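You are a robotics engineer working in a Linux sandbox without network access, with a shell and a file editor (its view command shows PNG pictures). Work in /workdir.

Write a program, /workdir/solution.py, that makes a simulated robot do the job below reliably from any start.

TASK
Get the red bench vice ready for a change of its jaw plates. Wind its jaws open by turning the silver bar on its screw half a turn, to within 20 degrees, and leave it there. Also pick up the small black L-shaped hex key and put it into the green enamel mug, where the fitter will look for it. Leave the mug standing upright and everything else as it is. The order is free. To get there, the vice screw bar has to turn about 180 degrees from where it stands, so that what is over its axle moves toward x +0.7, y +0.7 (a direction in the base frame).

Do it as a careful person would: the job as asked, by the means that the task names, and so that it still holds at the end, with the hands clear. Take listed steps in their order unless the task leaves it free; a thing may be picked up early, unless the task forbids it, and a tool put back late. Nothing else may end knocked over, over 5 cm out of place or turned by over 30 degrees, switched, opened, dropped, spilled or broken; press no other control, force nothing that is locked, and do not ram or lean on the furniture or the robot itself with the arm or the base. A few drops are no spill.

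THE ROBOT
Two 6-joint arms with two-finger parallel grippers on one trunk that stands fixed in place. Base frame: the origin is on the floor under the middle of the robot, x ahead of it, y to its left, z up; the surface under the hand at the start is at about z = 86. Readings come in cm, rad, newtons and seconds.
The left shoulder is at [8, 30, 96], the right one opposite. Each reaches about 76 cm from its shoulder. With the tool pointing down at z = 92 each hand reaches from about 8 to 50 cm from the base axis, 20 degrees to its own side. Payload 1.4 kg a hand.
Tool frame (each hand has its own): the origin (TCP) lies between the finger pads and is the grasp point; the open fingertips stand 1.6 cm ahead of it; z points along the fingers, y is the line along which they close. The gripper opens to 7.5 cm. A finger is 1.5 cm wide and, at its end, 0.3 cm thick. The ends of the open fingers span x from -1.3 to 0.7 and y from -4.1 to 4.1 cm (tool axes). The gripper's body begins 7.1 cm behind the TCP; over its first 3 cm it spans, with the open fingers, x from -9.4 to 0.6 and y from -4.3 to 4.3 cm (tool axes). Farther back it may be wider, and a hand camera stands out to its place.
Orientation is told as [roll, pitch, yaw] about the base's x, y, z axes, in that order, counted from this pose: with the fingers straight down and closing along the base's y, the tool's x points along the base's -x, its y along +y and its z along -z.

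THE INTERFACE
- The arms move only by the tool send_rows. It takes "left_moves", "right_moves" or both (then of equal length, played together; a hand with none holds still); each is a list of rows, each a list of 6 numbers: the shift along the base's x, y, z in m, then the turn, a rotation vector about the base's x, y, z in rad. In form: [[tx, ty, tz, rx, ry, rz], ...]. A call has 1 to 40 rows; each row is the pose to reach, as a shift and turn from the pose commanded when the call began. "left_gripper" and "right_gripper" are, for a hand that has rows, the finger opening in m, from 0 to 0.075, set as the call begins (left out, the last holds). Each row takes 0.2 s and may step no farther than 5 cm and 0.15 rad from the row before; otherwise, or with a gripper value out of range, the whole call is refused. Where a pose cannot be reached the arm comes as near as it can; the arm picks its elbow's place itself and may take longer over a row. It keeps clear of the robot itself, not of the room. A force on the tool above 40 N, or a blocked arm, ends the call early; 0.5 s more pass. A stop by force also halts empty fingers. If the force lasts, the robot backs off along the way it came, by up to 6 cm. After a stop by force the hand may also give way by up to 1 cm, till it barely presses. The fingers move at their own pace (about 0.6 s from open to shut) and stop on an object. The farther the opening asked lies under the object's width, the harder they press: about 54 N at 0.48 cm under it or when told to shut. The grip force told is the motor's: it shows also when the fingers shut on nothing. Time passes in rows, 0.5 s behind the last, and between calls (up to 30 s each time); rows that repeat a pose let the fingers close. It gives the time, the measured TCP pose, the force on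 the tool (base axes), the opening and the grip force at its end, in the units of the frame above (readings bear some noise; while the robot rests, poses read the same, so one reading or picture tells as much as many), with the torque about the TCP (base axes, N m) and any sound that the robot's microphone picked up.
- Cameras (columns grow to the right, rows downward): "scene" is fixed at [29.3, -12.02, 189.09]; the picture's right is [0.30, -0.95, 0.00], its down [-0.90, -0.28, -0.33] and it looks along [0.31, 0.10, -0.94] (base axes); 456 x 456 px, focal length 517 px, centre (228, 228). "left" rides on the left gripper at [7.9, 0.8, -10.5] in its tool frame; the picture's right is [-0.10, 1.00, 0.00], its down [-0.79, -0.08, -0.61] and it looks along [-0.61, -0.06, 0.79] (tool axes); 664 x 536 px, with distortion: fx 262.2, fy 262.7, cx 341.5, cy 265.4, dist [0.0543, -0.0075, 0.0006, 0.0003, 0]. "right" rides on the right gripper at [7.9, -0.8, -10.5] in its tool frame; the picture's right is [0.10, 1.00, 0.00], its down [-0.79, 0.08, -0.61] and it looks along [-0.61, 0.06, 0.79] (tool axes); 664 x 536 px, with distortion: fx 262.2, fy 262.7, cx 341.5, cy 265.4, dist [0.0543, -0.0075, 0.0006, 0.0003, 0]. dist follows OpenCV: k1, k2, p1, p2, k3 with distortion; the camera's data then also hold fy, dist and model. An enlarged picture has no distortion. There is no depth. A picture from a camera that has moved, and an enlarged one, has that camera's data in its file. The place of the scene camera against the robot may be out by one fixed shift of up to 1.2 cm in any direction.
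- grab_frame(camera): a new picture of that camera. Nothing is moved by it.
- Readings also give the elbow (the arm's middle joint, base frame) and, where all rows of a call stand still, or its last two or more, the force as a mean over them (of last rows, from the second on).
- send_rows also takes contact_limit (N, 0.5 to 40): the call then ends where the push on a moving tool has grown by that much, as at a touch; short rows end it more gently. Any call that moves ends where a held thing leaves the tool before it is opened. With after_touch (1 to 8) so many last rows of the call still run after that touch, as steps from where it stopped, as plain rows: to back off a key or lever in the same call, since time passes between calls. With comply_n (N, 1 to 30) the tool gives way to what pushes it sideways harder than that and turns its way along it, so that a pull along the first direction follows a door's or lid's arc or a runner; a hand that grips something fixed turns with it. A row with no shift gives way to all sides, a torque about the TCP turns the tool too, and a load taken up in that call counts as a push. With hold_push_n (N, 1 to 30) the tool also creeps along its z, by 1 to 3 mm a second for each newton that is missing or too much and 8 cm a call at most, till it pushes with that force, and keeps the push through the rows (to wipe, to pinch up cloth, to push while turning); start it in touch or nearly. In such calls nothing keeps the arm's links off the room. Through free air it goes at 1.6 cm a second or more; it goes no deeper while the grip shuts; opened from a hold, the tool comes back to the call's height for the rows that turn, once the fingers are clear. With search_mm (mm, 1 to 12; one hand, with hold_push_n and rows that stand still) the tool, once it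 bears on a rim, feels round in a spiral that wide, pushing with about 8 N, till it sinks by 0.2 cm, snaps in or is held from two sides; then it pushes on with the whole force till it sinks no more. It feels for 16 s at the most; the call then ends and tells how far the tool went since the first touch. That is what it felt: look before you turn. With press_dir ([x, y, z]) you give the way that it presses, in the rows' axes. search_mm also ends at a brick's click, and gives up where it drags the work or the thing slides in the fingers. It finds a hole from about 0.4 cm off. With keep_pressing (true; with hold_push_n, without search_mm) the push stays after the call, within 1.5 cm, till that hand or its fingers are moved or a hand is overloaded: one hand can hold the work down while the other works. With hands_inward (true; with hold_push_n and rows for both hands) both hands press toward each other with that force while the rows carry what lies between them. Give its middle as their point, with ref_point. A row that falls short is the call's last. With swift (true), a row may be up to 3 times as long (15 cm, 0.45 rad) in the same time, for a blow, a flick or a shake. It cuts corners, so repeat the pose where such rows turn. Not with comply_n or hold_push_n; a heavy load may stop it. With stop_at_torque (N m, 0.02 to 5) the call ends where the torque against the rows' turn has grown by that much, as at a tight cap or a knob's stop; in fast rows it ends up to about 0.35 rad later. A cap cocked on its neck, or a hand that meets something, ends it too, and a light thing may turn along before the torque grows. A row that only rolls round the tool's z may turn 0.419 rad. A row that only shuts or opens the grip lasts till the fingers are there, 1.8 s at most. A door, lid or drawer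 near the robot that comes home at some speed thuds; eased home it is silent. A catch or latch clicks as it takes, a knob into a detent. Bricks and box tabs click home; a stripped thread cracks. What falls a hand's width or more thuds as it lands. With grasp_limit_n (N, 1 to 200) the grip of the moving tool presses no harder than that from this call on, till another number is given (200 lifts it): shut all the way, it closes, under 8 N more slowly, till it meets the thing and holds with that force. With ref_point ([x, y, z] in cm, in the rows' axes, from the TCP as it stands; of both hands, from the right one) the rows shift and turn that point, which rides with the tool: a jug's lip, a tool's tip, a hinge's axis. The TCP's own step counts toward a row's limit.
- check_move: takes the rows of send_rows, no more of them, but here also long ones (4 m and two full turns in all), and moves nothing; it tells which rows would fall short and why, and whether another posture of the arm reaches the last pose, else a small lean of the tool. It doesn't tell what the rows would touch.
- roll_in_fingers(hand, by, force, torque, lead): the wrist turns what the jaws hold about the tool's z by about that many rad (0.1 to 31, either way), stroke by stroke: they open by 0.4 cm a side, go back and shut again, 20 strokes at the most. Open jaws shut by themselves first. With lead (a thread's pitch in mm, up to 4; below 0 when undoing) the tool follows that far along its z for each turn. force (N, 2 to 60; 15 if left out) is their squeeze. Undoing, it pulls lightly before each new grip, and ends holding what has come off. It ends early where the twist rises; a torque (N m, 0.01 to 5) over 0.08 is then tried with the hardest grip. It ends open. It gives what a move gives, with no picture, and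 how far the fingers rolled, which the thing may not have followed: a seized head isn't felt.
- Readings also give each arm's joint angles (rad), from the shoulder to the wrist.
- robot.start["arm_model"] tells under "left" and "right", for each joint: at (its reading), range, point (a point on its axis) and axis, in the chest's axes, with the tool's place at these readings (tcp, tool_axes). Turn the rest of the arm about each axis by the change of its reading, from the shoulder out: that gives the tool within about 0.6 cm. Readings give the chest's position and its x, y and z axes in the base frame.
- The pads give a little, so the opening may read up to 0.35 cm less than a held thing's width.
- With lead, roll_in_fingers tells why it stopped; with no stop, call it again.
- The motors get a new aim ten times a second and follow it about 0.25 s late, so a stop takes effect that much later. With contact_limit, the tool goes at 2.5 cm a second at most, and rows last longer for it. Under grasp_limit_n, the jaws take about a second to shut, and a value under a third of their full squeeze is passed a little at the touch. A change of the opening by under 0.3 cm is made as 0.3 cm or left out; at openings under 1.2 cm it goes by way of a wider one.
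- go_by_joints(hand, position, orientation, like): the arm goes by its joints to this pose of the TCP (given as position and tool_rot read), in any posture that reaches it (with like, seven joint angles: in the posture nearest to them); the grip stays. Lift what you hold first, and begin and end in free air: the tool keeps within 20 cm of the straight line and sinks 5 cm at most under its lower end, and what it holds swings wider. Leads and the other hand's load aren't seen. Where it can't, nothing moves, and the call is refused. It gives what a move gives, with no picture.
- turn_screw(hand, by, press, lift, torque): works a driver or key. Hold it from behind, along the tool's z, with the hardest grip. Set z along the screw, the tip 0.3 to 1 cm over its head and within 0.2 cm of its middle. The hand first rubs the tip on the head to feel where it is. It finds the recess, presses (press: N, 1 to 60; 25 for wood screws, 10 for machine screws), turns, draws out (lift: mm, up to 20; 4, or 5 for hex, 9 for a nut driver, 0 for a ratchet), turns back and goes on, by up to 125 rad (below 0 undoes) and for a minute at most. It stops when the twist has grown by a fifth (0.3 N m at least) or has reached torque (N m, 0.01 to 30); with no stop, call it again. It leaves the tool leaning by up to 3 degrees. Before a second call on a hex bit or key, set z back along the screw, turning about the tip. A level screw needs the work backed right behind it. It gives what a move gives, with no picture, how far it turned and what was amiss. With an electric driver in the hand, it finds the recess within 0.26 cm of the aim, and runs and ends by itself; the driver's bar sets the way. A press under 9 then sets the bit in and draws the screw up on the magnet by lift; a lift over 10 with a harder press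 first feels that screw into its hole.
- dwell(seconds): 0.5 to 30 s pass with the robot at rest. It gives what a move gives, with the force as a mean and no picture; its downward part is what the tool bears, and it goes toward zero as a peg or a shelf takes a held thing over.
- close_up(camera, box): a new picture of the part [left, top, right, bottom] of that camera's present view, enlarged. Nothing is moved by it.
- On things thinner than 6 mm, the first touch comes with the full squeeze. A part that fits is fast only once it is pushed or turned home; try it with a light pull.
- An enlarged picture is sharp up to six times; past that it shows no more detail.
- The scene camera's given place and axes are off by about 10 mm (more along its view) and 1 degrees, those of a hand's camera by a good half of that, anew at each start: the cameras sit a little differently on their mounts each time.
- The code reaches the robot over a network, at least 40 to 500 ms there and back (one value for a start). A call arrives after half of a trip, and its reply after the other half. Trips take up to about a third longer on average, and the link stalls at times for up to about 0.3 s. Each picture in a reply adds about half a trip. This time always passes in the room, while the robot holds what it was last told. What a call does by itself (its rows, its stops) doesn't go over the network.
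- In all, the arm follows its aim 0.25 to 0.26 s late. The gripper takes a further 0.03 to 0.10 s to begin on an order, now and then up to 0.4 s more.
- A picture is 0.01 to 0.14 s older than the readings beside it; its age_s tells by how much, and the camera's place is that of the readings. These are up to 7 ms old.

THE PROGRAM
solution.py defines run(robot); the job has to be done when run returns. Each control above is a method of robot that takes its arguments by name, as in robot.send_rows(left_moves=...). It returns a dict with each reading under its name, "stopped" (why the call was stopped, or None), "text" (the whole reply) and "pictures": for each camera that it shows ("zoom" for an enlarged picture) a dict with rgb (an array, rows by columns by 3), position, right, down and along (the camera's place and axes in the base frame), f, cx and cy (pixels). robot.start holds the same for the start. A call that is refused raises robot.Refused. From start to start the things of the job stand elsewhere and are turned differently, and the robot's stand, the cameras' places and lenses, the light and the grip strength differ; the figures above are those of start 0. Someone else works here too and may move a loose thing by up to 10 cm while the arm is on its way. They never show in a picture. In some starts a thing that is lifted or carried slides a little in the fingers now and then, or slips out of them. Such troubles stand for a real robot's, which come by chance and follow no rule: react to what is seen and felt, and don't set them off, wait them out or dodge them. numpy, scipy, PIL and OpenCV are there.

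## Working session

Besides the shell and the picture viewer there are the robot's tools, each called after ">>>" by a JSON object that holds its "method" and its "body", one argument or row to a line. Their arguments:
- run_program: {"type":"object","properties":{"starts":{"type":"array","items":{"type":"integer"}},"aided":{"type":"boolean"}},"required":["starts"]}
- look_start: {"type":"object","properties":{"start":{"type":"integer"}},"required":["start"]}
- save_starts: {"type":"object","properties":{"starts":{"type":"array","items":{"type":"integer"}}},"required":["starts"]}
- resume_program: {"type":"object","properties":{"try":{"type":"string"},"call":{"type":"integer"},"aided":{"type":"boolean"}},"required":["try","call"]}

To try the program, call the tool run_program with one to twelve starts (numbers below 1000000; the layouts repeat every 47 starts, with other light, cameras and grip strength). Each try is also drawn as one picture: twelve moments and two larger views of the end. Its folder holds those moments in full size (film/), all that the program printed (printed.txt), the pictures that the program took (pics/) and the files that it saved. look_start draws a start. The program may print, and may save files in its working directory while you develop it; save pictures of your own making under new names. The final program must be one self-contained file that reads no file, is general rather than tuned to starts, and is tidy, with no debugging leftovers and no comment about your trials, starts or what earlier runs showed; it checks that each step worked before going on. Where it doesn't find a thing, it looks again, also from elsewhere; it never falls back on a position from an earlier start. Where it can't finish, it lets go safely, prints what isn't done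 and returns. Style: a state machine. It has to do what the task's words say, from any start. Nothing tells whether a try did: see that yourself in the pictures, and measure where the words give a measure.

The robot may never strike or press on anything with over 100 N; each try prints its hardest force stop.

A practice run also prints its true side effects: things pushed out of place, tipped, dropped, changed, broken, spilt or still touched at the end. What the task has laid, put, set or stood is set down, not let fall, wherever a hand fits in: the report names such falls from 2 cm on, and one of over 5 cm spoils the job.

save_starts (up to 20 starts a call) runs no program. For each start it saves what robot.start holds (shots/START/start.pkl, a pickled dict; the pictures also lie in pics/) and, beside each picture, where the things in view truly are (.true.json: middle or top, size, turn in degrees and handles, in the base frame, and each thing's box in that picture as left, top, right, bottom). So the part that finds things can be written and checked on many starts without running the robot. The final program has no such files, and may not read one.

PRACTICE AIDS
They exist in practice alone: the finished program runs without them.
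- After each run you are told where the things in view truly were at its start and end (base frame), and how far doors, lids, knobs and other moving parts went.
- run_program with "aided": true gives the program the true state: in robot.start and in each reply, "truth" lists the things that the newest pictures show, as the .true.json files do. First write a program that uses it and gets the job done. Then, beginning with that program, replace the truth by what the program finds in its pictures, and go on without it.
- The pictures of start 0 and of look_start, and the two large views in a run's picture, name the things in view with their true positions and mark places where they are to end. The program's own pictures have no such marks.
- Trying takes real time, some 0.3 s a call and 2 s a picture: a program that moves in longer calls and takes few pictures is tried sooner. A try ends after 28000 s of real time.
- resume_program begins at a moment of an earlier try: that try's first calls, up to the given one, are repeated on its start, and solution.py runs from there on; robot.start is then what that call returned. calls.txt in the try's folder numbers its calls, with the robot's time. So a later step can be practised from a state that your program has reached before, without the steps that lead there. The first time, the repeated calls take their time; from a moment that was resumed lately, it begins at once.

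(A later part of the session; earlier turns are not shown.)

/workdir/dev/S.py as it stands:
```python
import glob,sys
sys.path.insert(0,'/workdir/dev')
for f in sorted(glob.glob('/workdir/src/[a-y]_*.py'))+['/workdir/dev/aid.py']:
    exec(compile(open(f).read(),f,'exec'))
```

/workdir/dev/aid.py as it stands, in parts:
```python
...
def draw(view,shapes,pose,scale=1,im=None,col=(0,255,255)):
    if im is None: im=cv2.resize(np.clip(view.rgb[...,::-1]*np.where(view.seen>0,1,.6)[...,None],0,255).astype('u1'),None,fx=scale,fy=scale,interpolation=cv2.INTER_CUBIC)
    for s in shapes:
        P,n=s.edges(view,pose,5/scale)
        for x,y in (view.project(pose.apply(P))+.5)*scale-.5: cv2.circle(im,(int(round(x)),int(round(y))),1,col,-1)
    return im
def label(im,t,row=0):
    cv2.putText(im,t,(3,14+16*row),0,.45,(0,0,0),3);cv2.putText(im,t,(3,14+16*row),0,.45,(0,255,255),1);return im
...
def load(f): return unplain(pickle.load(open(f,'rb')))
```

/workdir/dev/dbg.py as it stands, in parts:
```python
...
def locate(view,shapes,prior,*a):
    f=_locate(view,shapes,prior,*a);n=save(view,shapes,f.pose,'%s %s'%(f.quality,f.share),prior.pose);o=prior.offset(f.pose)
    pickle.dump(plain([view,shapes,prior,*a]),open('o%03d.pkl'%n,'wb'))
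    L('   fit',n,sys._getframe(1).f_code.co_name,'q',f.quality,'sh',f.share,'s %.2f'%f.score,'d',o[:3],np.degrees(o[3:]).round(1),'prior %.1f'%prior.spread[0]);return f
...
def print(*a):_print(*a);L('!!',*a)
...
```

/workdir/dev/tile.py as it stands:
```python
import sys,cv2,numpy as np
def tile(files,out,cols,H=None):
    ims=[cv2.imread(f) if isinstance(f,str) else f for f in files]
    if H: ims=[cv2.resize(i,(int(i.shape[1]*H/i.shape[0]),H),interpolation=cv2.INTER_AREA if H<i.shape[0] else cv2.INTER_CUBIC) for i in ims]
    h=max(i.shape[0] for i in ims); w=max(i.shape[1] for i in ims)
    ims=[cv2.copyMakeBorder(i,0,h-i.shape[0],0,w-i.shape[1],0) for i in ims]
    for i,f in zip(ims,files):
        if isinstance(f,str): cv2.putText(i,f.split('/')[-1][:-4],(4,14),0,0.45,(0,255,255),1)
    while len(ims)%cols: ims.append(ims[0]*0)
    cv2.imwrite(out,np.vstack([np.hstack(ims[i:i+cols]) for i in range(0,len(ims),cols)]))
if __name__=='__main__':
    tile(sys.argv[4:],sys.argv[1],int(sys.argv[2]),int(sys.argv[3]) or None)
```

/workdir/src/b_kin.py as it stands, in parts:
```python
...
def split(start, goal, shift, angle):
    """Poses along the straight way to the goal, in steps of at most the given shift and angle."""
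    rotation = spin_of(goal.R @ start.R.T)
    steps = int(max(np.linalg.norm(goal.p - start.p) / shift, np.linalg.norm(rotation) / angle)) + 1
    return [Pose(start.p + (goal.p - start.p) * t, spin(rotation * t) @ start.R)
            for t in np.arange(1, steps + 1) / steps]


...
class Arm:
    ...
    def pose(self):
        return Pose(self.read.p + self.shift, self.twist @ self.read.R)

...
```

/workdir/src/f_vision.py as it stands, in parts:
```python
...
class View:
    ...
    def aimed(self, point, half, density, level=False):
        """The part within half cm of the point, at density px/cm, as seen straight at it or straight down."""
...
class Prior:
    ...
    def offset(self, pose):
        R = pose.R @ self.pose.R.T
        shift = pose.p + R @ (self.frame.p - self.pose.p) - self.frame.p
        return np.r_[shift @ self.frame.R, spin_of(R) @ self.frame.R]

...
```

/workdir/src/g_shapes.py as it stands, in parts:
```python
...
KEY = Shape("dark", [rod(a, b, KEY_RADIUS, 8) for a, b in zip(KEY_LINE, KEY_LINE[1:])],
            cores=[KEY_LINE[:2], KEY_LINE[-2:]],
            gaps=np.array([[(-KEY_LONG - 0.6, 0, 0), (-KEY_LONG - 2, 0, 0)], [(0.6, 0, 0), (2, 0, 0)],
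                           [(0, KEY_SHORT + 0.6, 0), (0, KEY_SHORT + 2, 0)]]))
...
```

```bash
cd /workdir/runs; for s in 94 102; do echo == $s; cut -c1-170 025_start$s/log.txt | grep -v "arm [lr] shift" | tail -n +6; done
```

```text
== 94
   findkey 4 5 0.63 [ 61.15 -13.21  87.67] yaw -50
   findkey 5 15 0.65 [ 60.81 -12.88  87.67] yaw -51
   findkey 6 2 0.70 [ 60.87 -12.9   87.67] yaw -50
APPROACH_KEY t28 call 22
   fit 7 sight q [0.6  0.88] sh [0.65 1.  ] s 0.61 d [ 1.28 -4.31 -1.01] [ 0.4 -1.7 -2.5] prior 2.0
   fit 8 adjust_key q [0.63] sh [0.65] s 0.48 d [ 0.24  0.14 -0.  ] [-0.2 -0.   4.3] prior 0.3
   grasp right at [-8.2  0.  -0. ] leg in tool [ 0.97 -0.    0.26] y.z -0.17 open 2.2 bite 0.80 cost 0.6
APPROACH_KEY t46 call 26
   fit 9 sight q [0.71 0.89] sh [1. 1.] s 0.78 d [ 0.16 -0.1   0.07] [-0.3  0.2  0.8] prior 0.7
   fit 10 adjust_key q [0.7] sh [1.] s 0.70 d [-0.  0.  0.] [-0.  0. -0.] prior 0.3
   grasp right at [-8.2  0.   0. ] leg in tool [ 0.97 -0.    0.26] y.z -0.17 open 2.2 bite 0.80 cost 0.6
GRASP_KEY t56 call 30
   fit 11 sight q [0.71 0.88] sh [1. 1.] s 0.78 d [-0.01  0.01  0.01] [ 0.   0.1 -0.1] prior 0.3
   fit 12 sight q [0.66 0.87] sh [1. 1.] s 0.74 d [ 0.31 -0.13 -0.04] [ 0.  -0.  -0.4] prior 0.4
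   fit 13 sight q [0.66 0.86] sh [1. 1.] s 0.74 d [0.09 0.05 0.02] [-0.   0.2 -0. ] prior 0.3
   fit 14 find_held_key q [0.86] sh [0.81] s 0.78 d [ 0.09  0.04 -0.06] [-0.8 -0.3  0.2] prior 0.6
CARRY_KEY t73 call 44
   placing lift 0.4 cost 0.4
   fit 15 sight q [0.75 0.95] sh [1.  0.3] s 0.66 d [ 0.03  0.75 -0.63] [-1.3  2.2  1. ] prior 1.0
   fit 16 find_held_key q [0.9] sh [0.83] s 0.82 d [ 0.06 -0.04  0.05] [ 3.3 -1.5 -0.1] prior 0.6
INSERT_KEY t84 call 50
   placing lift 0.4 cost 0.4
   fit 17 find_held_key q [0.94] sh [0.83] s 0.86 d [ 0.15 -0.1   0.09] [ 3.1 -3.1  0.1] prior 0.6
SURVEY t101 call 60
   inmug 18 0.54 [ 77.61 -24.17  86.  ]
   findkey 19 5 0.32 [ 57.04 -12.12  88.31] yaw -135
   findkey 20 15 0.31 [ 68.97 -31.06  86.27] yaw -31
   findkey 21 14 0.36 [ 60.51 -25.89  86.27] yaw 149
   findkey 22 2 0.43 [ 60.48 -25.88  86.27] yaw 149
   findkey 23 14 0.37 [ 92.38 -17.3   86.27] yaw -86
   findkey 24 2 0.37 [ 92.36 -17.21  86.27] yaw -88
   findkey 25 14 0.33 [ 60.52 -25.89  86.27] yaw 149
   findkey 26 2 0.43 [ 60.48 -25.87  86.27] yaw 149
   findkey 27 14 0.71 [ 91.8  -40.48  86.27] yaw 56
   findkey 28 2 0.66 [ 91.8  -40.5   86.27] yaw 56
   findkey 29 14 0.38 [ 93.49 -12.88  86.27] yaw 153
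   findkey 30 2 0.35 [ 92.6  -17.54  86.27] yaw -171
   findkey 31 14 0.32 [ 65.33 -45.79  86.27] yaw -120
APPROACH_KEY t106 call 78
!! APPROACH_KEY: the key is out of reach
   grasp right at [-8.2  0.   0. ] leg in tool [ 0.97 -0.    0.26] y.z -0.17 open 2.2 bite 0.80 cost 0.6
RECOVER t106 call 78
SURVEY t106 call 78
   inmug 32 0.55 [ 77.6  -24.17  86.  ]
   findkey 33 5 0.31 [ 57.07 -12.38  86.27] yaw -134
   findkey 34 15 0.29 [ 57.06 -12.39  86.27] yaw -134
   findkey 35 14 0.37 [ 60.5  -25.89  86.27] yaw 149
   findkey 36 2 0.44 [ 60.47 -25.87  86.27] yaw 149
   findkey 37 14 0.36 [ 91.75 -16.51  86.27] yaw -109
   findkey 38 2 0.39 [ 92.33 -17.22  86.27] yaw -87
   findkey 39 14 0.37 [ 60.51 -25.88  86.27] yaw 149
   findkey 40 2 0.42 [ 60.48 -25.88  86.27] yaw 149
   findkey 41 14 0.72 [ 91.8  -40.47  86.27] yaw 56
   findkey 42 2 0.71 [ 91.79 -40.51  86.27] yaw 57
APPROACH_KEY t106 call 92
!! APPROACH_KEY: the key is out of reach
   grasp right at [-8.2  0.   0. ] leg in tool [ 0.97 -0.    0.26] y.z -0.17 open 2.2 bite 0.80 cost 0.6
RECOVER t106 call 92
SURVEY t106 call 92
   inmug 43 0.53 [ 77.6  -24.17  86.  ]
   findkey 44 5 0.31 [ 57.08 -12.37  86.27] yaw -134
   findkey 45 15 0.31 [ 57.08 -12.07  88.31] yaw -135
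   findkey 46 14 0.35 [ 72.79 -33.51  86.27] yaw -32
   findkey 47 2 0.33 [ 72.76 -33.5   86.27] yaw -32
   findkey 48 14 0.36 [ 91.48 -15.36  86.27] yaw -134
   findkey 49 2 0.36 [ 91.57 -15.32  86.27] yaw -134
   findkey 50 14 0.35 [ 60.51 -25.88  86.27] yaw 149
   findkey 51 2 0.43 [ 60.47 -25.88  86.27] yaw 149
   findkey 52 14 0.71 [ 91.8  -40.49  86.27] yaw 56
   findkey 53 2 0.68 [ 91.79 -40.51  86.27] yaw 56
APPROACH_KEY t106 call 106
!! APPROACH_KEY: the key is out of reach
   grasp right at [-8.2  0.   0. ] leg in tool [ 0.97 -0.    0.26] y.z -0.17 open 2.2 bite 0.80 cost 0.6
RECOVER t106 call 106
WATCH_BAR t106 call 106
   fit 54 sight q [0.65 0.54] sh [0.94 1.  ] s 0.60 d [-0.87  0.47 -0.26] [-1.  -0.8 -1. ] prior 1.0
   bar 55 exp 0 got 0.2 true None
PUSH_BAR t182 call 109
WATCH_BAR t204 call 119
   fit 56 sight q [0.72 0.38] sh [0.83 1.  ] s 0.59 d [-0.12 -0.1   0.1 ] [0.2 0.  0.1] prior 0.5
   bar 57 exp 79 got 77.8 true None
PUSH_BAR t209 call 122
WATCH_BAR t236 call 134
   fit 58 sight q [0.61 0.55] sh [1. 1.] s 0.59 d [ 0.74  0.37 -0.28] [-0.4 -0.2 -0.5] prior 1.0
   bar 59 exp 181 got 175.0 true None
FINISH t244 call 137
!! Not done: the hex key is not in the mug.
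== 102
   findkey 4 5 0.72 [ 50.67 -57.07  87.67] yaw -51
APPROACH_KEY t26 call 20
   fit 5 sight q [0.54 0.74] sh [1. 1.] s 0.59 d [-0.06  2.53 -2.2 ] [-2.2  3.5  2.6] prior 2.0
   fit 6 adjust_key q [0.54] sh [1.] s 0.54 d [ 0.    0.02 -0.  ] [0.1 0.  0.1] prior 0.3
   grasp right at [-8.6  0.  -0. ] leg in tool [-0.71 -0.    0.71] y.z 0.00 open 2.2 bite 0.80 cost 0.5
APPROACH_KEY t36 call 23
   fit 7 sight q [0.47 0.71] sh [1. 1.] s 0.57 d [0.21 0.07 0.09] [-0.5  0.1  0.4] prior 0.4
   fit 8 adjust_key q [0.46] sh [1.] s 0.46 d [-0.07  0.1  -0.  ] [0.1 0.1 0.2] prior 0.3
   grasp right at [-8.6  0.  -0. ] leg in tool [-0.71 -0.    0.71] y.z 0.00 open 2.2 bite 0.80 cost 0.5
GRASP_KEY t44 call 27
   fit 9 sight q [0.4 0.7] sh [1. 1.] s 0.52 d [ 0.13 -0.02  0.14] [ 0.   0.7 -0.1] prior 0.4
   fit 10 sight q [0.39 0.72] sh [0.95 0.93] s 0.51 d [ 0.08 -0.05  0.16] [-0.2  0.5 -0.4] prior 0.4
   fit 11 sight q [0.44 0.63] sh [0.81 0.71] s 0.42 d [ 0.15 -0.35  0.33] [1.3 1.8 0.4] prior 0.4
   fit 12 find_held_key q [0.55] sh [0.15] s 0.21 d [0.01 0.   0.01] [-9.1 -1.1  0.2] prior 0.6
CARRY_KEY t60 call 41
   placing lift 0.4 cost 0.4
   fit 13 sight q [0.85 0.5 ] sh [1. 1.] s 0.71 d [-0.02  0.33  1.01] [ 0.3 -0.  -0.1] prior 1.0
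   fit 14 find_held_key q [0.45] sh [0.1] s 0.15 d [-0.03  0.    0.  ] [ 2.  -2.5  0.2] prior 0.6
INSERT_KEY t70 call 47
   placing lift 0.4 cost 0.4
   fit 15 find_held_key q [0.48] sh [0.26] s 0.23 d [-0.01 -0.   -0.02] [-17.   11.5  -0. ] prior 0.6
SURVEY t83 call 54
   inmug 16 0.83 [ 59.47 -43.46  86.  ]
WATCH_BAR t87 call 59
   fit 17 sight q [0.63 0.6 ] sh [1. 1.] s 0.60 d [-1.64  0.09 -0.77] [-0.7  1.7  0.5] prior 1.0
   bar 18 exp 0 got -1.0 true None
PUSH_BAR t94 call 62
WATCH_BAR t115 call 72
   fit 19 sight q [0.64 0.4 ] sh [1. 1.] s 0.57 d [ 0.76  0.92 -0.86] [-0.   0.1  0.9] prior 0.9
   bar 20 exp 75 got 80.7 true None
PUSH_BAR t120 call 75
WATCH_BAR t142 call 85
   fit 21 sight q [0.54 0.43] sh [1. 1.] s 0.50 d [ 1.31 -0.22  0.08] [ 2.3  0.5 -0.7] prior 1.0
   bar 22 exp 181 got 262.2 true None
FINISH t150 call 88
!! Not done: the bar is not seen at half a turn.
```

```bash
cd /workdir/runs; for s in 105; do echo == $s; cut -c1-170 025_start$s/log.txt | grep -v "arm [lr] shift" | head -50; done
```

```text
== 105
PREPARE t0 call 0
   fit 1 calibrate q [0.88] sh [0.48] s 0.59 d [-0.1   0.55  0.69] [-0.3  0.1  0.2] prior 0.3
   fit 2 calibrate q [0.86] sh [0.48] s 0.58 d [ 0.56 -0.08 -0.39] [ 0.1  0.1 -0.5] prior 0.3
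SURVEY t27 call 14
   inmug 3 0.33 [66.94 27.33 86.  ]
   findkey 4 5 0.85 [66.66 10.22 87.67] yaw 83
APPROACH_KEY t27 call 20
   fit 5 sight q [0.98 0.71] sh [1. 1.] s 0.85 d [-1.02 -2.18 -0.33] [-2.1 -4.   1.1] prior 2.0
   fit 6 adjust_key q [0.97] sh [1.] s 0.97 d [ 0.03  0.   -0.  ] [ 0.1 -0.   0.5] prior 0.3
   grasp left at [-0.   2.4 -0. ] leg in tool [ 0.97 -0.   -0.26] y.z 0.00 open 2.2 bite 0.60 cost 2.0
APPROACH_KEY t38 call 23
   fit 7 sight q [-0.03  0.81] sh [1. 1.] s 0.32 d [0.14 0.06 0.29] [-0.5 -0.1  0.5] prior 0.5
!! APPROACH_KEY: the key is not where it was seen before
   grasp left at [-0.   2.4 -0. ] leg in tool [ 0.97 -0.   -0.26] y.z 0.00 open 2.2 bite 0.60 cost 2.0
RECOVER t42 call 26
SURVEY t42 call 26
   inmug 8 0.35 [65.86 25.18 86.  ]
   findkey 9 5 0.52 [71.79  6.33 86.27] yaw -2
   findkey 10 15 0.93 [71.45  6.56 86.27] yaw 102
   findkey 11 2 0.86 [71.44  6.57 86.27] yaw 102
APPROACH_KEY t46 call 34
!! APPROACH_KEY: the key is out of reach
   grasp left at [-0.   2.4 -0. ] leg in tool [ 0.97 -0.   -0.26] y.z 0.00 open 2.2 bite 0.60 cost 2.0
RECOVER t46 call 34
SURVEY t46 call 34
   inmug 12 0.35 [65.86 25.18 86.  ]
   findkey 13 5 0.53 [71.76  6.35 86.27] yaw -1
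   findkey 14 15 0.94 [71.45  6.56 86.27] yaw 102
   findkey 15 2 0.86 [71.44  6.57 86.27] yaw 102
APPROACH_KEY t46 call 41
!! APPROACH_KEY: the key is out of reach
   grasp left at [-0.   2.4 -0. ] leg in tool [ 0.97 -0.   -0.26] y.z 0.00 open 2.2 bite 0.60 cost 2.0
RECOVER t46 call 41
SURVEY t46 call 41
   inmug 16 0.35 [65.86 25.18 86.  ]
   findkey 17 5 0.53 [71.76  6.35 86.27] yaw -1
   findkey 18 15 0.94 [71.45  6.56 86.27] yaw 102
   findkey 19 2 0.86 [71.44  6.57 86.27] yaw 102
APPROACH_KEY t46 call 48
!! APPROACH_KEY: the key is out of reach
   grasp left at [-0.   2.4 -0. ] leg in tool [ 0.97 -0.   -0.26] y.z 0.00 open 2.2 bite 0.60 cost 2.0
RECOVER t46 call 48
WATCH_BAR t46 call 48
   fit 20 sight q [0.45 0.43] sh [0.67 1.  ] s 0.34 d [ 0.72  0.3  -0.84] [ 5.8  5.1 -4. ] prior 1.0
   bar 21 exp 0 got -3.6 true None
PUSH_BAR t78 call 51
WATCH_BAR t95 call 61
   fit 22 sight q [0.47 0.51] sh [0.87 1.  ] s 0.41 d [ 0.2  -0.12  0.92] [ 2.9  3.6 -0.6] prior 0.5
   bar 23 exp 72 got 73.4 true None
PUSH_BAR t101 call 64
```

```bash
cd /workdir/runs/025_start102; grep -A3 "PUSH_BAR" log.txt | cut -c1-170; awk '$1>=62' moves.txt | cut -c1-150; cd /workdir; python3 dev/tile.py /tmp/t.png 3 420 runs/025_start102/o017.jpg runs/025_start102/o019.jpg runs/025_start102/o021.jpg runs/025_start102/o018.jpg runs/025_start102/o020.jpg runs/025_start102/o022.jpg
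```

```text
PUSH_BAR t94 call 62
   arm l shift [0.   0.   0.81] twist [ 0.7 -1.7 -0.5] scene [-0.89  2.72  0.  ] w 0.00 cpu 0
WATCH_BAR t115 call 72
   fit 19 sight q [0.64 0.4 ] sh [1. 1.] s 0.57 d [ 0.76  0.92 -0.86] [-0.   0.1  0.9] prior 0.9
--
PUSH_BAR t120 call 75
   arm l shift [0.   0.   1.67] twist [ 0.7 -1.8 -1.3] scene [-0.12  3.63  0.  ] w 0.00 cpu 0
WATCH_BAR t142 call 85
   fit 21 sight q [0.54 0.43] sh [1. 1.] s 0.50 d [ 1.31 -0.22  0.08] [ 2.3  0.5 -0.7] prior 1.0
63 t100 l rows 21 last [-1.59  0.06 -2.79] pos [47.47 -9.77 94.52] F [-0.2  0.4  2.3] w 0.00 
64 t101 l rows 2 last [-0.34 -0.   -1.07] pos [47.28 -9.76 93.63] F [ 0.1 -0.4  1.6] w 0.00 
65 t102 l rows 2 last [ 0.02 -0.12  1.93] pos [47.1  -9.77 93.82] F [ 4.1 -1.6 -2.1] w 0.00 
66 t104 l rows 5 last [ 4.28 -4.21 -1.86] pos [ 51.32 -13.95  93.36] F [-3.7  4.5 -0.4] w 0.00 
67 t105 l rows 2 last [-0.48  0.23 -0.96] pos [ 51.13 -13.94  93.03] F [0.  0.9 0.8] w 0.00 
68 t108 l rows 15 last [-2.31 -2.63 -7.78] pos [ 50.22 -15.43  85.98] F [-1.2  4.6  3.7] w 0.00 
69 t111 l rows 7 last [-1.7  -1.7  -0.47] pos [ 49.04 -16.66  85.11] F [-0.9  5.5  3.3] w 0.00 
70 t112 l rows 3 last [-0.32 -0.27 -0.07] pos [ 48.69 -16.94  84.94] F [-1.   5.3  2.4] w 0.00 
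71 t113 l rows 3 last [2.81 2.95 1.52] pos [ 49.14 -15.69  84.59] F [ 2.1 -3.7 -3. ] w 0.00 
72 t115 l rows 5 last [-3.39  4.45  1.51] pos [ 45.73 -11.21  85.92] F [ 3.4 -2.8 -2.3] w 0.00 
73 t118 l rows 15 last [-0.03 -0.13 13.5 ] pos [ 45.69 -11.32 100.94] F [-0.3 -0.2  3. ] w 0.00 
76 t122 r rows 4 last [-1.74 -7.33 -0.24] pos [ 23.27 -37.26  99.93] F [ 3.4 -1.6  2.7] w 1.58 
77 t127 l rows 20 last [-7.02  0.31 22.62] pos [ 39.03 -11.05 122.51] F [ 2.9 -2.8  2.2] w 0.00 
78 t130 l rows 12 last [  1.46  -5.35 -27.02] pos [ 40.36 -16.35  96.35] F [-0.1 -0.3  1.8] w 0.00 
79 t131 l rows 2 last [ 0.1   0.17 -0.8 ] pos [ 40.33 -16.33  95.62] F [-0.6 -0.6  1.8] w 0.00 
80 t132 l rows 2 last [-0.01  0.02  1.7 ] pos [ 40.35 -16.31  95.74] F [ 2.5 -4.5 -2. ] w 0.00 
81 t134 l rows 5 last [ 4.07 -4.26 -1.78] pos [ 44.24 -20.33  95.31] F [-4.4  5.   0.4] w 0.00 
82 t135 l rows 2 last [-0.01 -0.02 -0.33] pos [ 44.3  -20.39  94.96] F [-1.4  3.3  1.9] w 0.00 
83 t139 l rows 19 last [ 6.89  7.12 -5.05] pos [ 51.28 -13.47  90.13] F [-3.3  1.5  3. ] w 0.00 
84 t140 l rows 2 last [ 0.3  -0.27  2.7 ] pos [ 51.29 -13.39  90.37] F [ 0.4  0.4 -2.8] w 0.00 
85 t142 l rows 6 last [-4.33  4.02  2.15] pos [47.47 -9.45 93.6 ] F [ 3.1 -2.2 -0.5] w 0.00 
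86 t149 l rows 30 last [ 3.04 -2.69  5.86] pos [ 50.22 -12.29 101.06] F [-0.7  0.   2.1] w 0.00 
89 t156 l rows 19 last [-25.37  42.17  -0.23] pos [ 25.33  29.98 100.03] F [ 5.1 -2.5  2. ] w 0.00 
90 t157 r rows 4 last [ 1.54  7.33 -0.01] pos [ 24.83 -30.04  99.87] F [ 0.  -1.5 -0.6] w 1.58 
```

View /tmp/t.png

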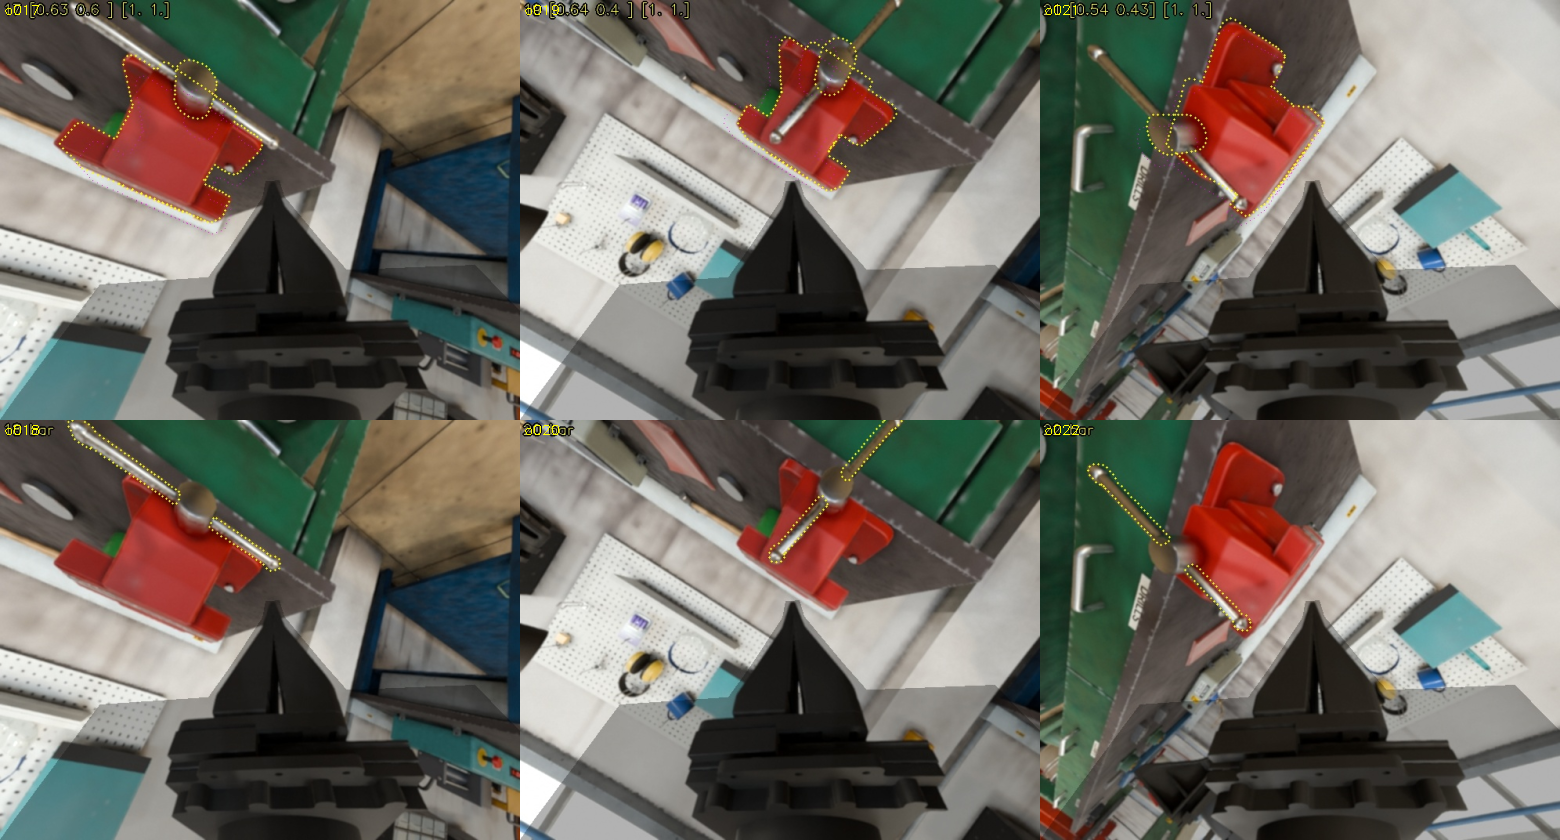

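```bash
cd /workdir/runs; f(){ cut -c1-150 025_start$1/log.txt | grep -v "arm [lr] shift\|calibrate\|RECOVER\|placing"; }; echo == 104; f 104 | sed 's/ prior.*//' ; echo == 99; f 99 | sed 's/ prior.*//' | sed -n '/TAKE_KEY/,/WATCH_BAR/p'
```

```text
== 104
PREPARE t0 call 0
SURVEY t25 call 14
   inmug 3 0.32 [ 52.98 -49.49  86.  ]
   findkey 4 5 0.70 [ 40.72 -45.41  87.67] yaw -52
APPROACH_KEY t25 call 20
   fit 5 sight q [0.78 0.54] sh [1. 1.] s 0.66 d [ 2.65 -2.09 -0.25] [ 0.1  2.5 -0.2]
   fit 6 adjust_key q [0.76] sh [0.98] s 0.75 d [ 0.01 -0.01 -0.  ] [-0.1  0.1  0. ]
   grasp right at [-8.4  0.   0. ] leg in tool [-0.87 -0.    0.5 ] y.z 0.00 open 2.2 bite 0.80 cost 0.4
APPROACH_KEY t34 call 23
   fit 7 sight q [0.84 0.55] sh [1. 1.] s 0.71 d [-0.49  0.25 -0.2 ] [-0.1  0.6 -0.3]
   fit 8 adjust_key q [0.84] sh [1.] s 0.84 d [ 0.02 -0.03  0.  ] [-0.1  0.2 -0.1]
   grasp right at [-8.4  0.   0. ] leg in tool [-0.87  0.    0.5 ] y.z 0.00 open 2.2 bite 0.80 cost 0.4
GRASP_KEY t44 call 27
   fit 9 sight q [0.83 0.55] sh [1. 1.] s 0.72 d [-0.03  0.05  0.04] [ 0.1  0.  -0. ]
   fit 10 sight q [0.62 0.47] sh [0.85 0.86] s 0.51 d [-0.17 -0.15  0.04] [-0.3 -0.3  0.2]
   fit 11 sight q [0.45 0.46] sh [0.85 0.73] s 0.41 d [-0.02 -0.14  0.02] [ 0.1 -0.4  0.3]
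!! GRASP_KEY: the right hand did not get to its place
SURVEY t58 call 40
   inmug 12 0.33 [ 55.15 -51.32  86.  ]
   findkey 13 5 0.66 [ 41.89 -45.53  87.67] yaw -42
   findkey 14 15 0.36 [ 49.99 -61.47  86.27] yaw -34
   findkey 15 2 0.34 [ 49.99 -61.48  86.27] yaw -34
   findkey 16 14 0.37 [ 49.99 -61.47  86.27] yaw -33
   findkey 17 2 0.35 [ 49.99 -61.48  86.27] yaw -34
   findkey 18 14 0.25 [ 55.73 -37.1   86.27] yaw -138
   findkey 19 14 0.35 [ 47.81 -60.02  86.27] yaw -33
   findkey 20 2 0.34 [ 50.   -61.48  86.27] yaw -34
   findkey 21 14 0.42 [ 69.23 -68.97  86.27] yaw 57
   findkey 22 2 0.42 [ 69.22 -68.99  86.27] yaw 57
   findkey 23 14 0.38 [ 74.2  -48.97  86.27] yaw -57
   findkey 24 2 0.38 [ 74.21 -48.9   86.27] yaw -57
   findkey 25 14 0.31 [ 44.87 -69.12  86.27] yaw -124
APPROACH_KEY t61 call 58
   fit 26 sight q [0.75 0.51] sh [0.96 1.  ] s 0.64 d [-0.12 -0.01 -0.04] [ 0.9 -0.7  1.2]
   fit 27 adjust_key q [0.74] sh [0.96] s 0.73 d [ 0.02 -0.03  0.  ] [-0.1  0.1  0.1]
   grasp right at [-8.4  0.   0. ] leg in tool [-0.87 -0.    0.5 ] y.z 0.00 open 2.2 bite 0.80 cost 0.4
GRASP_KEY t91 call 62
   fit 28 sight q [0.69 0.46] sh [0.88 0.94] s 0.57 d [-0.05  0.03  0.06] [-0.3 -0.5  0.3]
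   fit 29 sight q [0.58 0.37] sh [0.81 0.81] s 0.45 d [-0.05 -0.01  0.11] [-0.2 -0.2  0.2]
   fit 30 find_held_key q [0.67] sh [0.27] s 0.14 d [-2.73 -0.06 -1.04] [ -4.4 -18.2  -0.8]
CARRY_KEY t107 call 77
   fit 31 sight q [0.74 0.  ] sh [1. 1.] s 0.42 d [-0.82  1.51  1.16] [ 4.7  2.8 -0.4]
   fit 32 find_held_key q [0.06] sh [0.17] s 0.02 d [-0.1  -0.   -0.05] [-2.5  6.5 -0. ]
INSERT_KEY t116 call 83
   fit 33 find_held_key q [0.41] sh [0.24] s 0.19 d [0.03 0.02 0.02] [-8.1  5.7  1.9]
SURVEY t132 call 94
   inmug 34 0.62 [ 53.79 -49.93  86.  ]
WATCH_BAR t136 call 98
   fit 35 sight q [0.46 0.73] sh [1. 1.] s 0.49 d [-1.45  0.3   0.99] [-3.7 -1.6 -2.5]
   bar 36 exp 0 got 1.8 true None
PUSH_BAR t143 call 101
WATCH_BAR t161 call 110
   fit 37 sight q [0.5  0.55] sh [1. 1.] s 0.51 d [-0.07  0.47  0.22] [0.7 0.4 0.8]
   bar 38 exp 81 got 79.7 true None
PUSH_BAR t166 call 113
!! PUSH_BAR: the left arm was stopped: stopped in row 6 (left hand): the force on the tool passed its limit at 49 N (the readings are from after the s
WATCH_BAR t187 call 124
   fit 39 sight q [0.66 0.4 ] sh [0.99 1.  ] s 0.57 d [-1.59  1.    0.3 ] [-2.9 -0.9  1.9]
   bar 40 exp 110 got 116.9 true None
PUSH_BAR t192 call 127
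WATCH_BAR t208 call 135
   fit 41 sight q [0.63 0.42] sh [0.98 1.  ] s 0.57 d [-0.17 -0.64 -0.41] [ 0.8 -2.   1.7]
   bar 42 exp 183 got 183.3 true None
FINISH t213 call 138
!! Done: the key is in the mug and the bar has turned 182 degrees.
== 99
TAKE_KEY t85 call 43
   fit 12 sight q [0.76 0.9 ] sh [1. 1.] s 0.80 d [ 1.52 -0.15 -1.63] [-1.4  0.6  2.3]
   fit 13 find_held_key q [0.93] sh [0.9] s 0.87 d [-0.04 -0.25 -0.1 ] [ 2.8 -0.8 -0.7]
   fit 14 sight q [0.71 0.83] sh [1. 1.] s 0.77 d [ 0.15 -0.07 -0.06] [ 0.  -0.3 -0. ]
   fit 15 sight q [0.71 0.69] sh [1.   0.96] s 0.69 d [-0.05  0.32  0.15] [-0.9 -0.2 -0.3]
   fit 16 sight q [0.8  0.58] sh [1.   0.85] s 0.66 d [0.03 0.1  0.2 ] [ 0.1 -0.5 -0.8]
   fit 17 find_held_key q [0.71] sh [0.7] s 0.60 d [-0.08 -0.02 -0.03] [-0.   1.8  0.2]
CARRY_KEY t116 call 62
!! CARRY_KEY: the left arm was held up on its way
SURVEY t120 call 63
CARRY_KEY t125 call 67
   fit 18 sight q [0.77 0.92] sh [1.   0.66] s 0.73 d [-1.98  0.36 -0.21] [ 1.4  0.2 -0.1]
   fit 19 find_held_key q [0.11] sh [0.71] s 0.07 d [0.09 0.02 0.14] [23.5 21.5 -0. ]
INSERT_KEY t134 call 72
   fit 20 sight q [0.83 0.94] sh [1. 1.] s 0.86 d [ 0.88 -0.19  0.01] [-0.5  0.9  0.3]
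   fit 21 find_held_key q [0.11] sh [0.71] s 0.08 d [0.05 0.01 0.09] [18.7 14.7  0. ]
SURVEY t150 call 83
   inmug 22 0.78 [81.29 33.76 86.  ]
WATCH_BAR t155 call 87
```

```bash
cd /workdir/runs; awk '$1>=28 && $1<=42 || $1>=63 && $1<=76|| $1>=114 && $1<=123' 025_start104/moves.txt | cut -c1-130; echo; awk '$1>=58 && $1<=64' 025_start99/moves.txt | cut -c1-130; cd /workdir; D=runs/025_start104; python3 dev/tile.py /tmp/t.png 4 380 $D/o009.jpg $D/o011.jpg $D/o013.jpg $D/o029.jpg $D/o030.jpg $D/o031.jpg $D/o033.jpg $D/o034.jpg
```

```text
30 t47 r rows 5 last [-0.36 -0.24 -2.58] pos [ 37.17 -40.03  91.04] F [-1.1  0.6  1.7] w 2.20 
33 t50 r rows 4 last [-0.02 -0.18 -1.59] pos [ 37.32 -40.29  89.72] F [1.6 0.9 3.6] w 2.20 
36 t53 r rows 4 last [-0.06 -0.42 -1.39] pos [ 37.35 -40.39  89.6 ] F [-1.1  2.5 12.5] w 2.20 
37 t54 r rows 2 last [-0.12 -0.48 -1.25] pos [ 38.47 -41.2   89.59] F [-2.7  2.6 16.6] w 2.20 
38 t56 r rows 3 last [-1.34  0.81 -1.34] pos [ 38.46 -41.19  89.46] F [-4.2  3.9 20.7] w 2.20 
39 t57 r rows 3 last [-1.16  0.6  -1.11] pos [ 38.36 -41.14  89.06] F [-5.4  4.1 23.5] w 2.20 
40 t58 r rows 4 last [-1.15  1.04  5.21] pos [ 34.56 -39.3   89.68] F [ 0.3 -1.5  0.6] w 2.20 
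41 t61 r rows 9 last [-9.84  9.22  9.71] pos [ 23.41 -29.66  98.74] F [-2.1 -0.5 -3.5] w 2.20 
65 t94 r rows 4 last [ 0.17 -0.22 -2.34] pos [ 34.54 -39.68  90.95] F [1.5 1.3 1.5] w 2.20 
68 t97 r rows 3 last [ 0.19 -0.27 -1.31] pos [ 34.79 -39.91  89.79] F [-0.7  0.7  2.4] w 2.20 
69 t98 r rows 4 last [ 0.17 -0.05 -1.34] pos [ 35.64 -40.16  89.69] F [-2.8  1.  12.7] w 2.20 
70 t99 r rows 2 last [-0.8   0.33 -1.29] pos [ 35.64 -40.19  89.6 ] F [-6.2  1.8 16.4] w 2.20 
71 t100 r rows 2 last [-0.73  0.25 -1.15] pos [ 35.56 -40.19  89.24] F [-7.1  1.8 20.6] w 2.20 
72 t102 r rows 2 last [-0.56  0.32 -0.78] pos [ 35.56 -40.17  89.15] F [-8.7  2.2 26.5] w 2.20 
73 t103 r rows 4 last [0. 0. 0.] pos [ 36.55 -40.46  89.21] F [-5.6  1.9 23.6] w 0.40 
74 t105 r rows 4 last [-1.01  0.22  2.92] pos [ 35.16 -40.11  89.67] F [1.4 0.5 2.2] w 0.40 
75 t106 r rows 5 last [-0.98  0.91  5.03] pos [ 30.42 -38.24  92.23] F [-2.4 -1.4 -3.4] w 0.40 
114 t168 r rows 4 last [-1.33 -7.42 -0.02] pos [ 23.49 -37.18 100.14] F [0.9 1.7 0.3] w 1.62 
115 t172 l rows 17 last [-8.16 -7.08  7.44] pos [ 37.9  -14.59 105.51] F [ 3.  -3.9 -0.2] w 0.00 
116 t173 l rows 4 last [-0.86 -0.8  -7.84] pos [ 36.75 -15.26  98.74] F [ 0.4 -0.2  2.4] w 0.00 
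117 t174 l rows 2 last [0.11 0.29 0.19] pos [ 36.92 -15.11  98.72] F [0.1 0.3 0.3] w 0.00 
118 t176 l rows 5 last [ 4.15 -4.33 -1.62] pos [ 40.95 -18.99  97.42] F [-5.   6.5  1.6] w 0.00 
119 t177 l rows 2 last [-0.49 -0.39  1.81] pos [ 40.71 -19.2   97.57] F [-1.4  2.8 -1.5] w 0.00 
120 t178 l rows 2 last [0.57 0.31 0.4 ] pos [ 40.99 -19.03  97.56] F [-1.4  1.6 -2.3] w 0.00 
121 t179 l rows 2 last [-0.5  -0.05 -0.3 ] pos [ 40.9  -19.09  97.56] F [-0.2  0.1 -0.4] w 0.00 
122 t184 l rows 20 last [ 7.34  7.21 -5.95] pos [ 44.57 -15.28  97.53] F [-23.9  16.4  10.4] w 0.00 
123 t186 l rows 14 last [-0.93 -1.3  -3.98] pos [ 44.31 -15.25  98.09] F [-1.5  0.8 -0.4] w 0.00 stopped in row 6 (left hand): the

58 t108 r rows 7 last [-1.   -3.82 -0.89] pos [ 64.55   1.55 103.86] F [ 9.4  2.1 -1.8] w 2.17 
59 t109 l rows 6 last [-6.29  0.28  2.78] pos [ 61.15  15.78 109.84] F [ 5.9 -2.   1.9] w 0.47 
60 t115 r rows 23 last [-39.49 -31.28  -4.45] pos [ 24.94 -29.81 100.52] F [-1.3 -0.2 -1.4] w 2.17 
63 t120 l rows 14 last [20.61 19.17 -5.95] pos [ 80.33  33.28 110.02] F [-2.5 -0.8  2.6] w 0.47 
```

View /tmp/t.png

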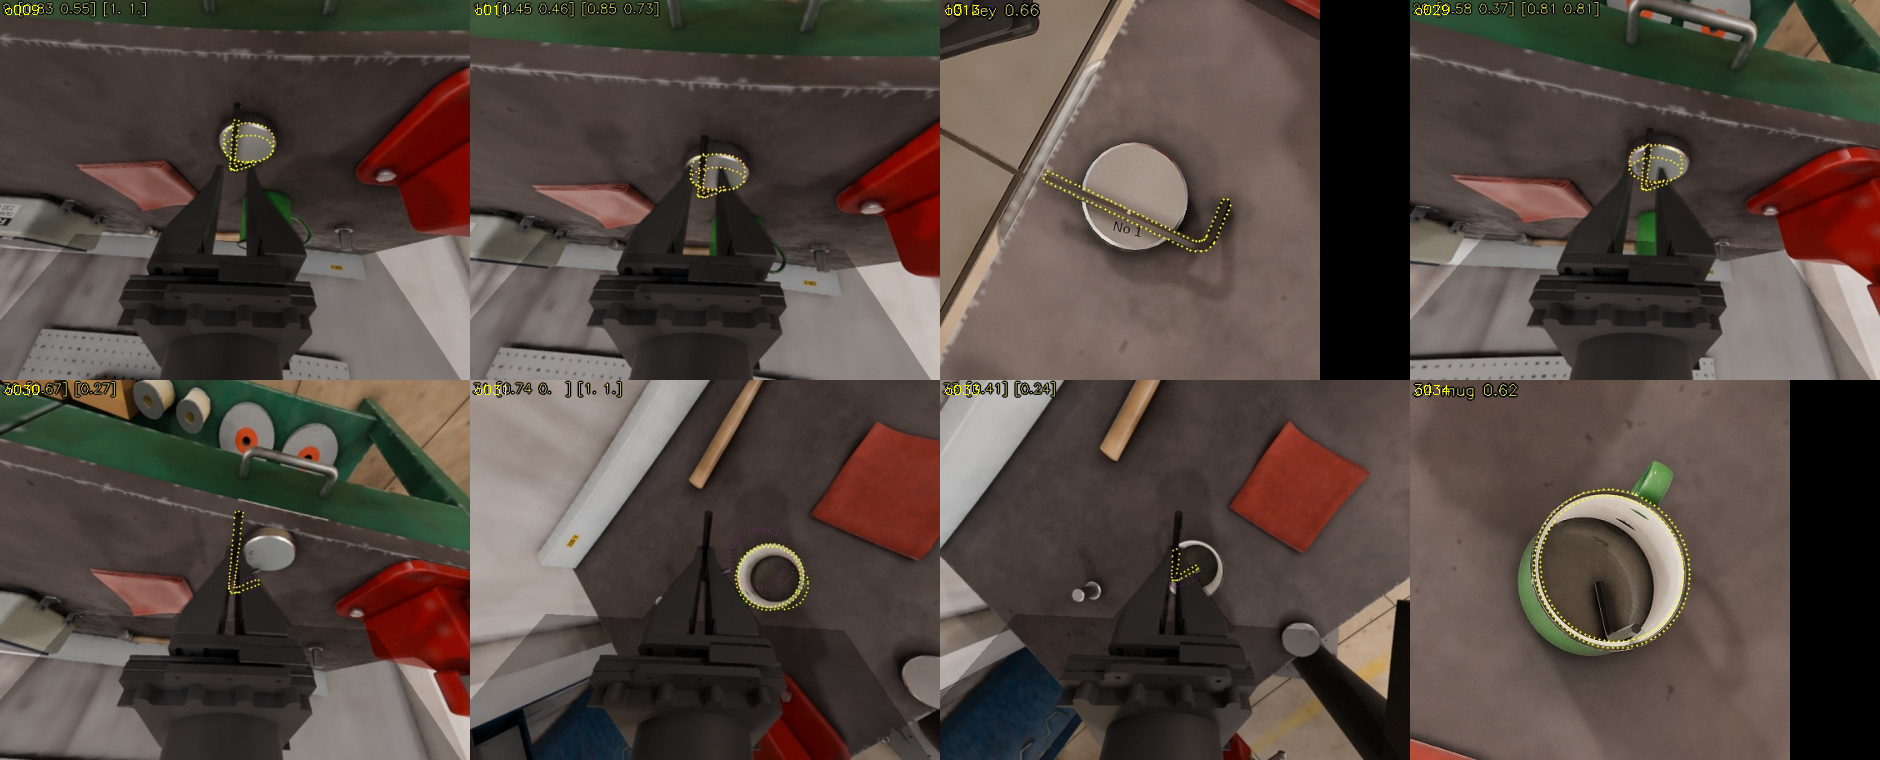

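```bash
cd /workdir/dev; cat aid.py | head -40; cat > z1.py <<'EOF'
from S import *
ims=[]
for a in sys.argv[1:]:
    d,n=a.split(':');view,shapes,prior,*a=load('/workdir/runs/%s/o%03d.pkl'%(d,int(n)))
    shapes=[KEY if s.cue=='dark' and len(shapes)<=2 and i==0 else s for i,s in enumerate(shapes)]
    f=locate(view,shapes,prior,*a);z=view.aimed(a[0],7,28);z.rgb=255*(z.rgb/255)**.6
    print(d,n,f.quality,f.score,prior.offset(f.pose)*[1,1,1,57,57,57],'eye',view.pose.p-a[0],a[1:])
    ims.append(np.vstack([label(draw(z,[],f.pose),'%s %s'%(d,n)),draw(z,shapes,f.pose)]))
cv2.imwrite('/tmp/t.png',np.hstack(ims))
EOF
python3 z1.py 025_start104:5 025_start104:7 025_start104:9 025_start104:11
```

```text
import pickle
LOG=[]
def truth_key(k):
    K=turn(2,rad(k['yaw']));c=np.array(k['centre']);h=np.array(k['handles'][0]);d=K.T@(h-c)
    if d[0]>0:K=turn(2,rad(k['yaw']+180));d=K.T@(h-c)
    return Pose(h+K@[5.47,0,0],K@turn(0,np.arctan2(-d[2],-d[1]) if abs(d[2])>.15 else (0 if d[1]<0 else np.pi)))
def truth_world(T):
    T={t['name']:t for t in T};w=World()
    b=T['vice screw bar'];w.vice=Pose(np.array(b['centre']),turn(2,np.arctan2(-b['axis'][1],-b['axis'][0])))
    if 'mug' in T:
        w.mug=np.array(T['mug']['top'])-[0,0,.4];w.handle=rad(T['mug']['yaw'])
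    if 'hardness sample' in T: w.disc=np.array(T['hardness sample']['centre'])+[0,0,.7]
    if 'hex key' in T:
        w.key=truth_key(T['hex key'])
    w.clutter=[(on_bench(w.vice.p+w.vice.R[:,0]*34.6),np.array([2,2,5.]))]
    return w
def snap(robot,arm,cam,box=None,tag=''):
    r=robot.grab_frame(camera=cam) if box is None else robot.close_up(camera=cam,box=[int(b) for b in box])
    pic=r['pictures'][cam if box is None else 'zoom']
    LOG.append(dict(tag=tag,cam=cam,pic=pic,truth=r.get('truth'),tool=(arm.pose.p,arm.pose.R),opening=arm.opening,hand=arm.hand))
    pickle.dump(LOG,open('log.pkl','wb'))
    return r
def tr(r,n):
    return next((t for t in r.get('truth') or [] if t['name']==n),{})
def park(robot,arms):
    for a in arms.values():
        a.send([a.told.shifted(UP*10)]);a.sweep(np.linspace(a.q,PARKED,20))
np.set_printoptions(precision=2,suppress=True,linewidth=200)
MOVES=[]
_note=Arm.note
_send=Arm.send
def _logged(self,poses,opening=None,**o):
    before=(self.told.p,self.told.R);ok=_send(self,poses,opening,**o)
    MOVES.append(dict(hand=self.hand,before=before,told=(self.told.p,self.told.R),pose=(self.pose.p,self.pose.R),q=self.reply[self.hand+'_joint angles'],force=np.array(self.reply[self.hand+'_force']),ok=ok,n=len(poses),t=self.reply['t'],last=(poses[-2].p,poses[-2].R) if len(poses)>1 else before))
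    pickle.dump(MOVES,open('moves.pkl','wb'))
    return ok
Arm.send=_logged
def px(pic,P):
    d=np.array(P)-pic['position'];w=d@pic['along']
    return np.array([d@pic['right']/w*pic['f']+pic['cx'],d@pic['down']/w*pic['f']+pic['cy']])
025_start104 5 [0.78 0.54] 0.66000025251296 [ 2.65 -2.09 -0.25  0.09  2.44 -0.19] eye [-13.06  13.74  14.42] [np.float64(6.114580919583164), np.float64(6.116293699816329), 6.4]
025_start104 7 [0.84 0.55] 0.7123947146928369 [-0.49  0.25 -0.2  -0.08  0.55 -0.26] eye [-12.92  13.65  11.94] [np.float64(6.109494289369888), np.float64(6.541263440915928), np.float64(1.4398073398550233)]
025_start104 9 [0.83 0.55] 0.7160971047072648 [-0.03  0.05  0.04  0.1   0.04 -0.02] eye [-12.55  13.38  12.08] [np.float64(6.098756295651525), np.float64(6.631905007743859), np.float64(0.96)]
025_start104 11 [0.45 0.46] 0.4050872600112427 [-0.02 -0.14  0.02  0.1  -0.42  0.28] eye [-12.07  13.     8.66] [np.float64(6.098756295651525), np.float64(7.3792415623292245), np.float64(1.1125916943653276)]
```

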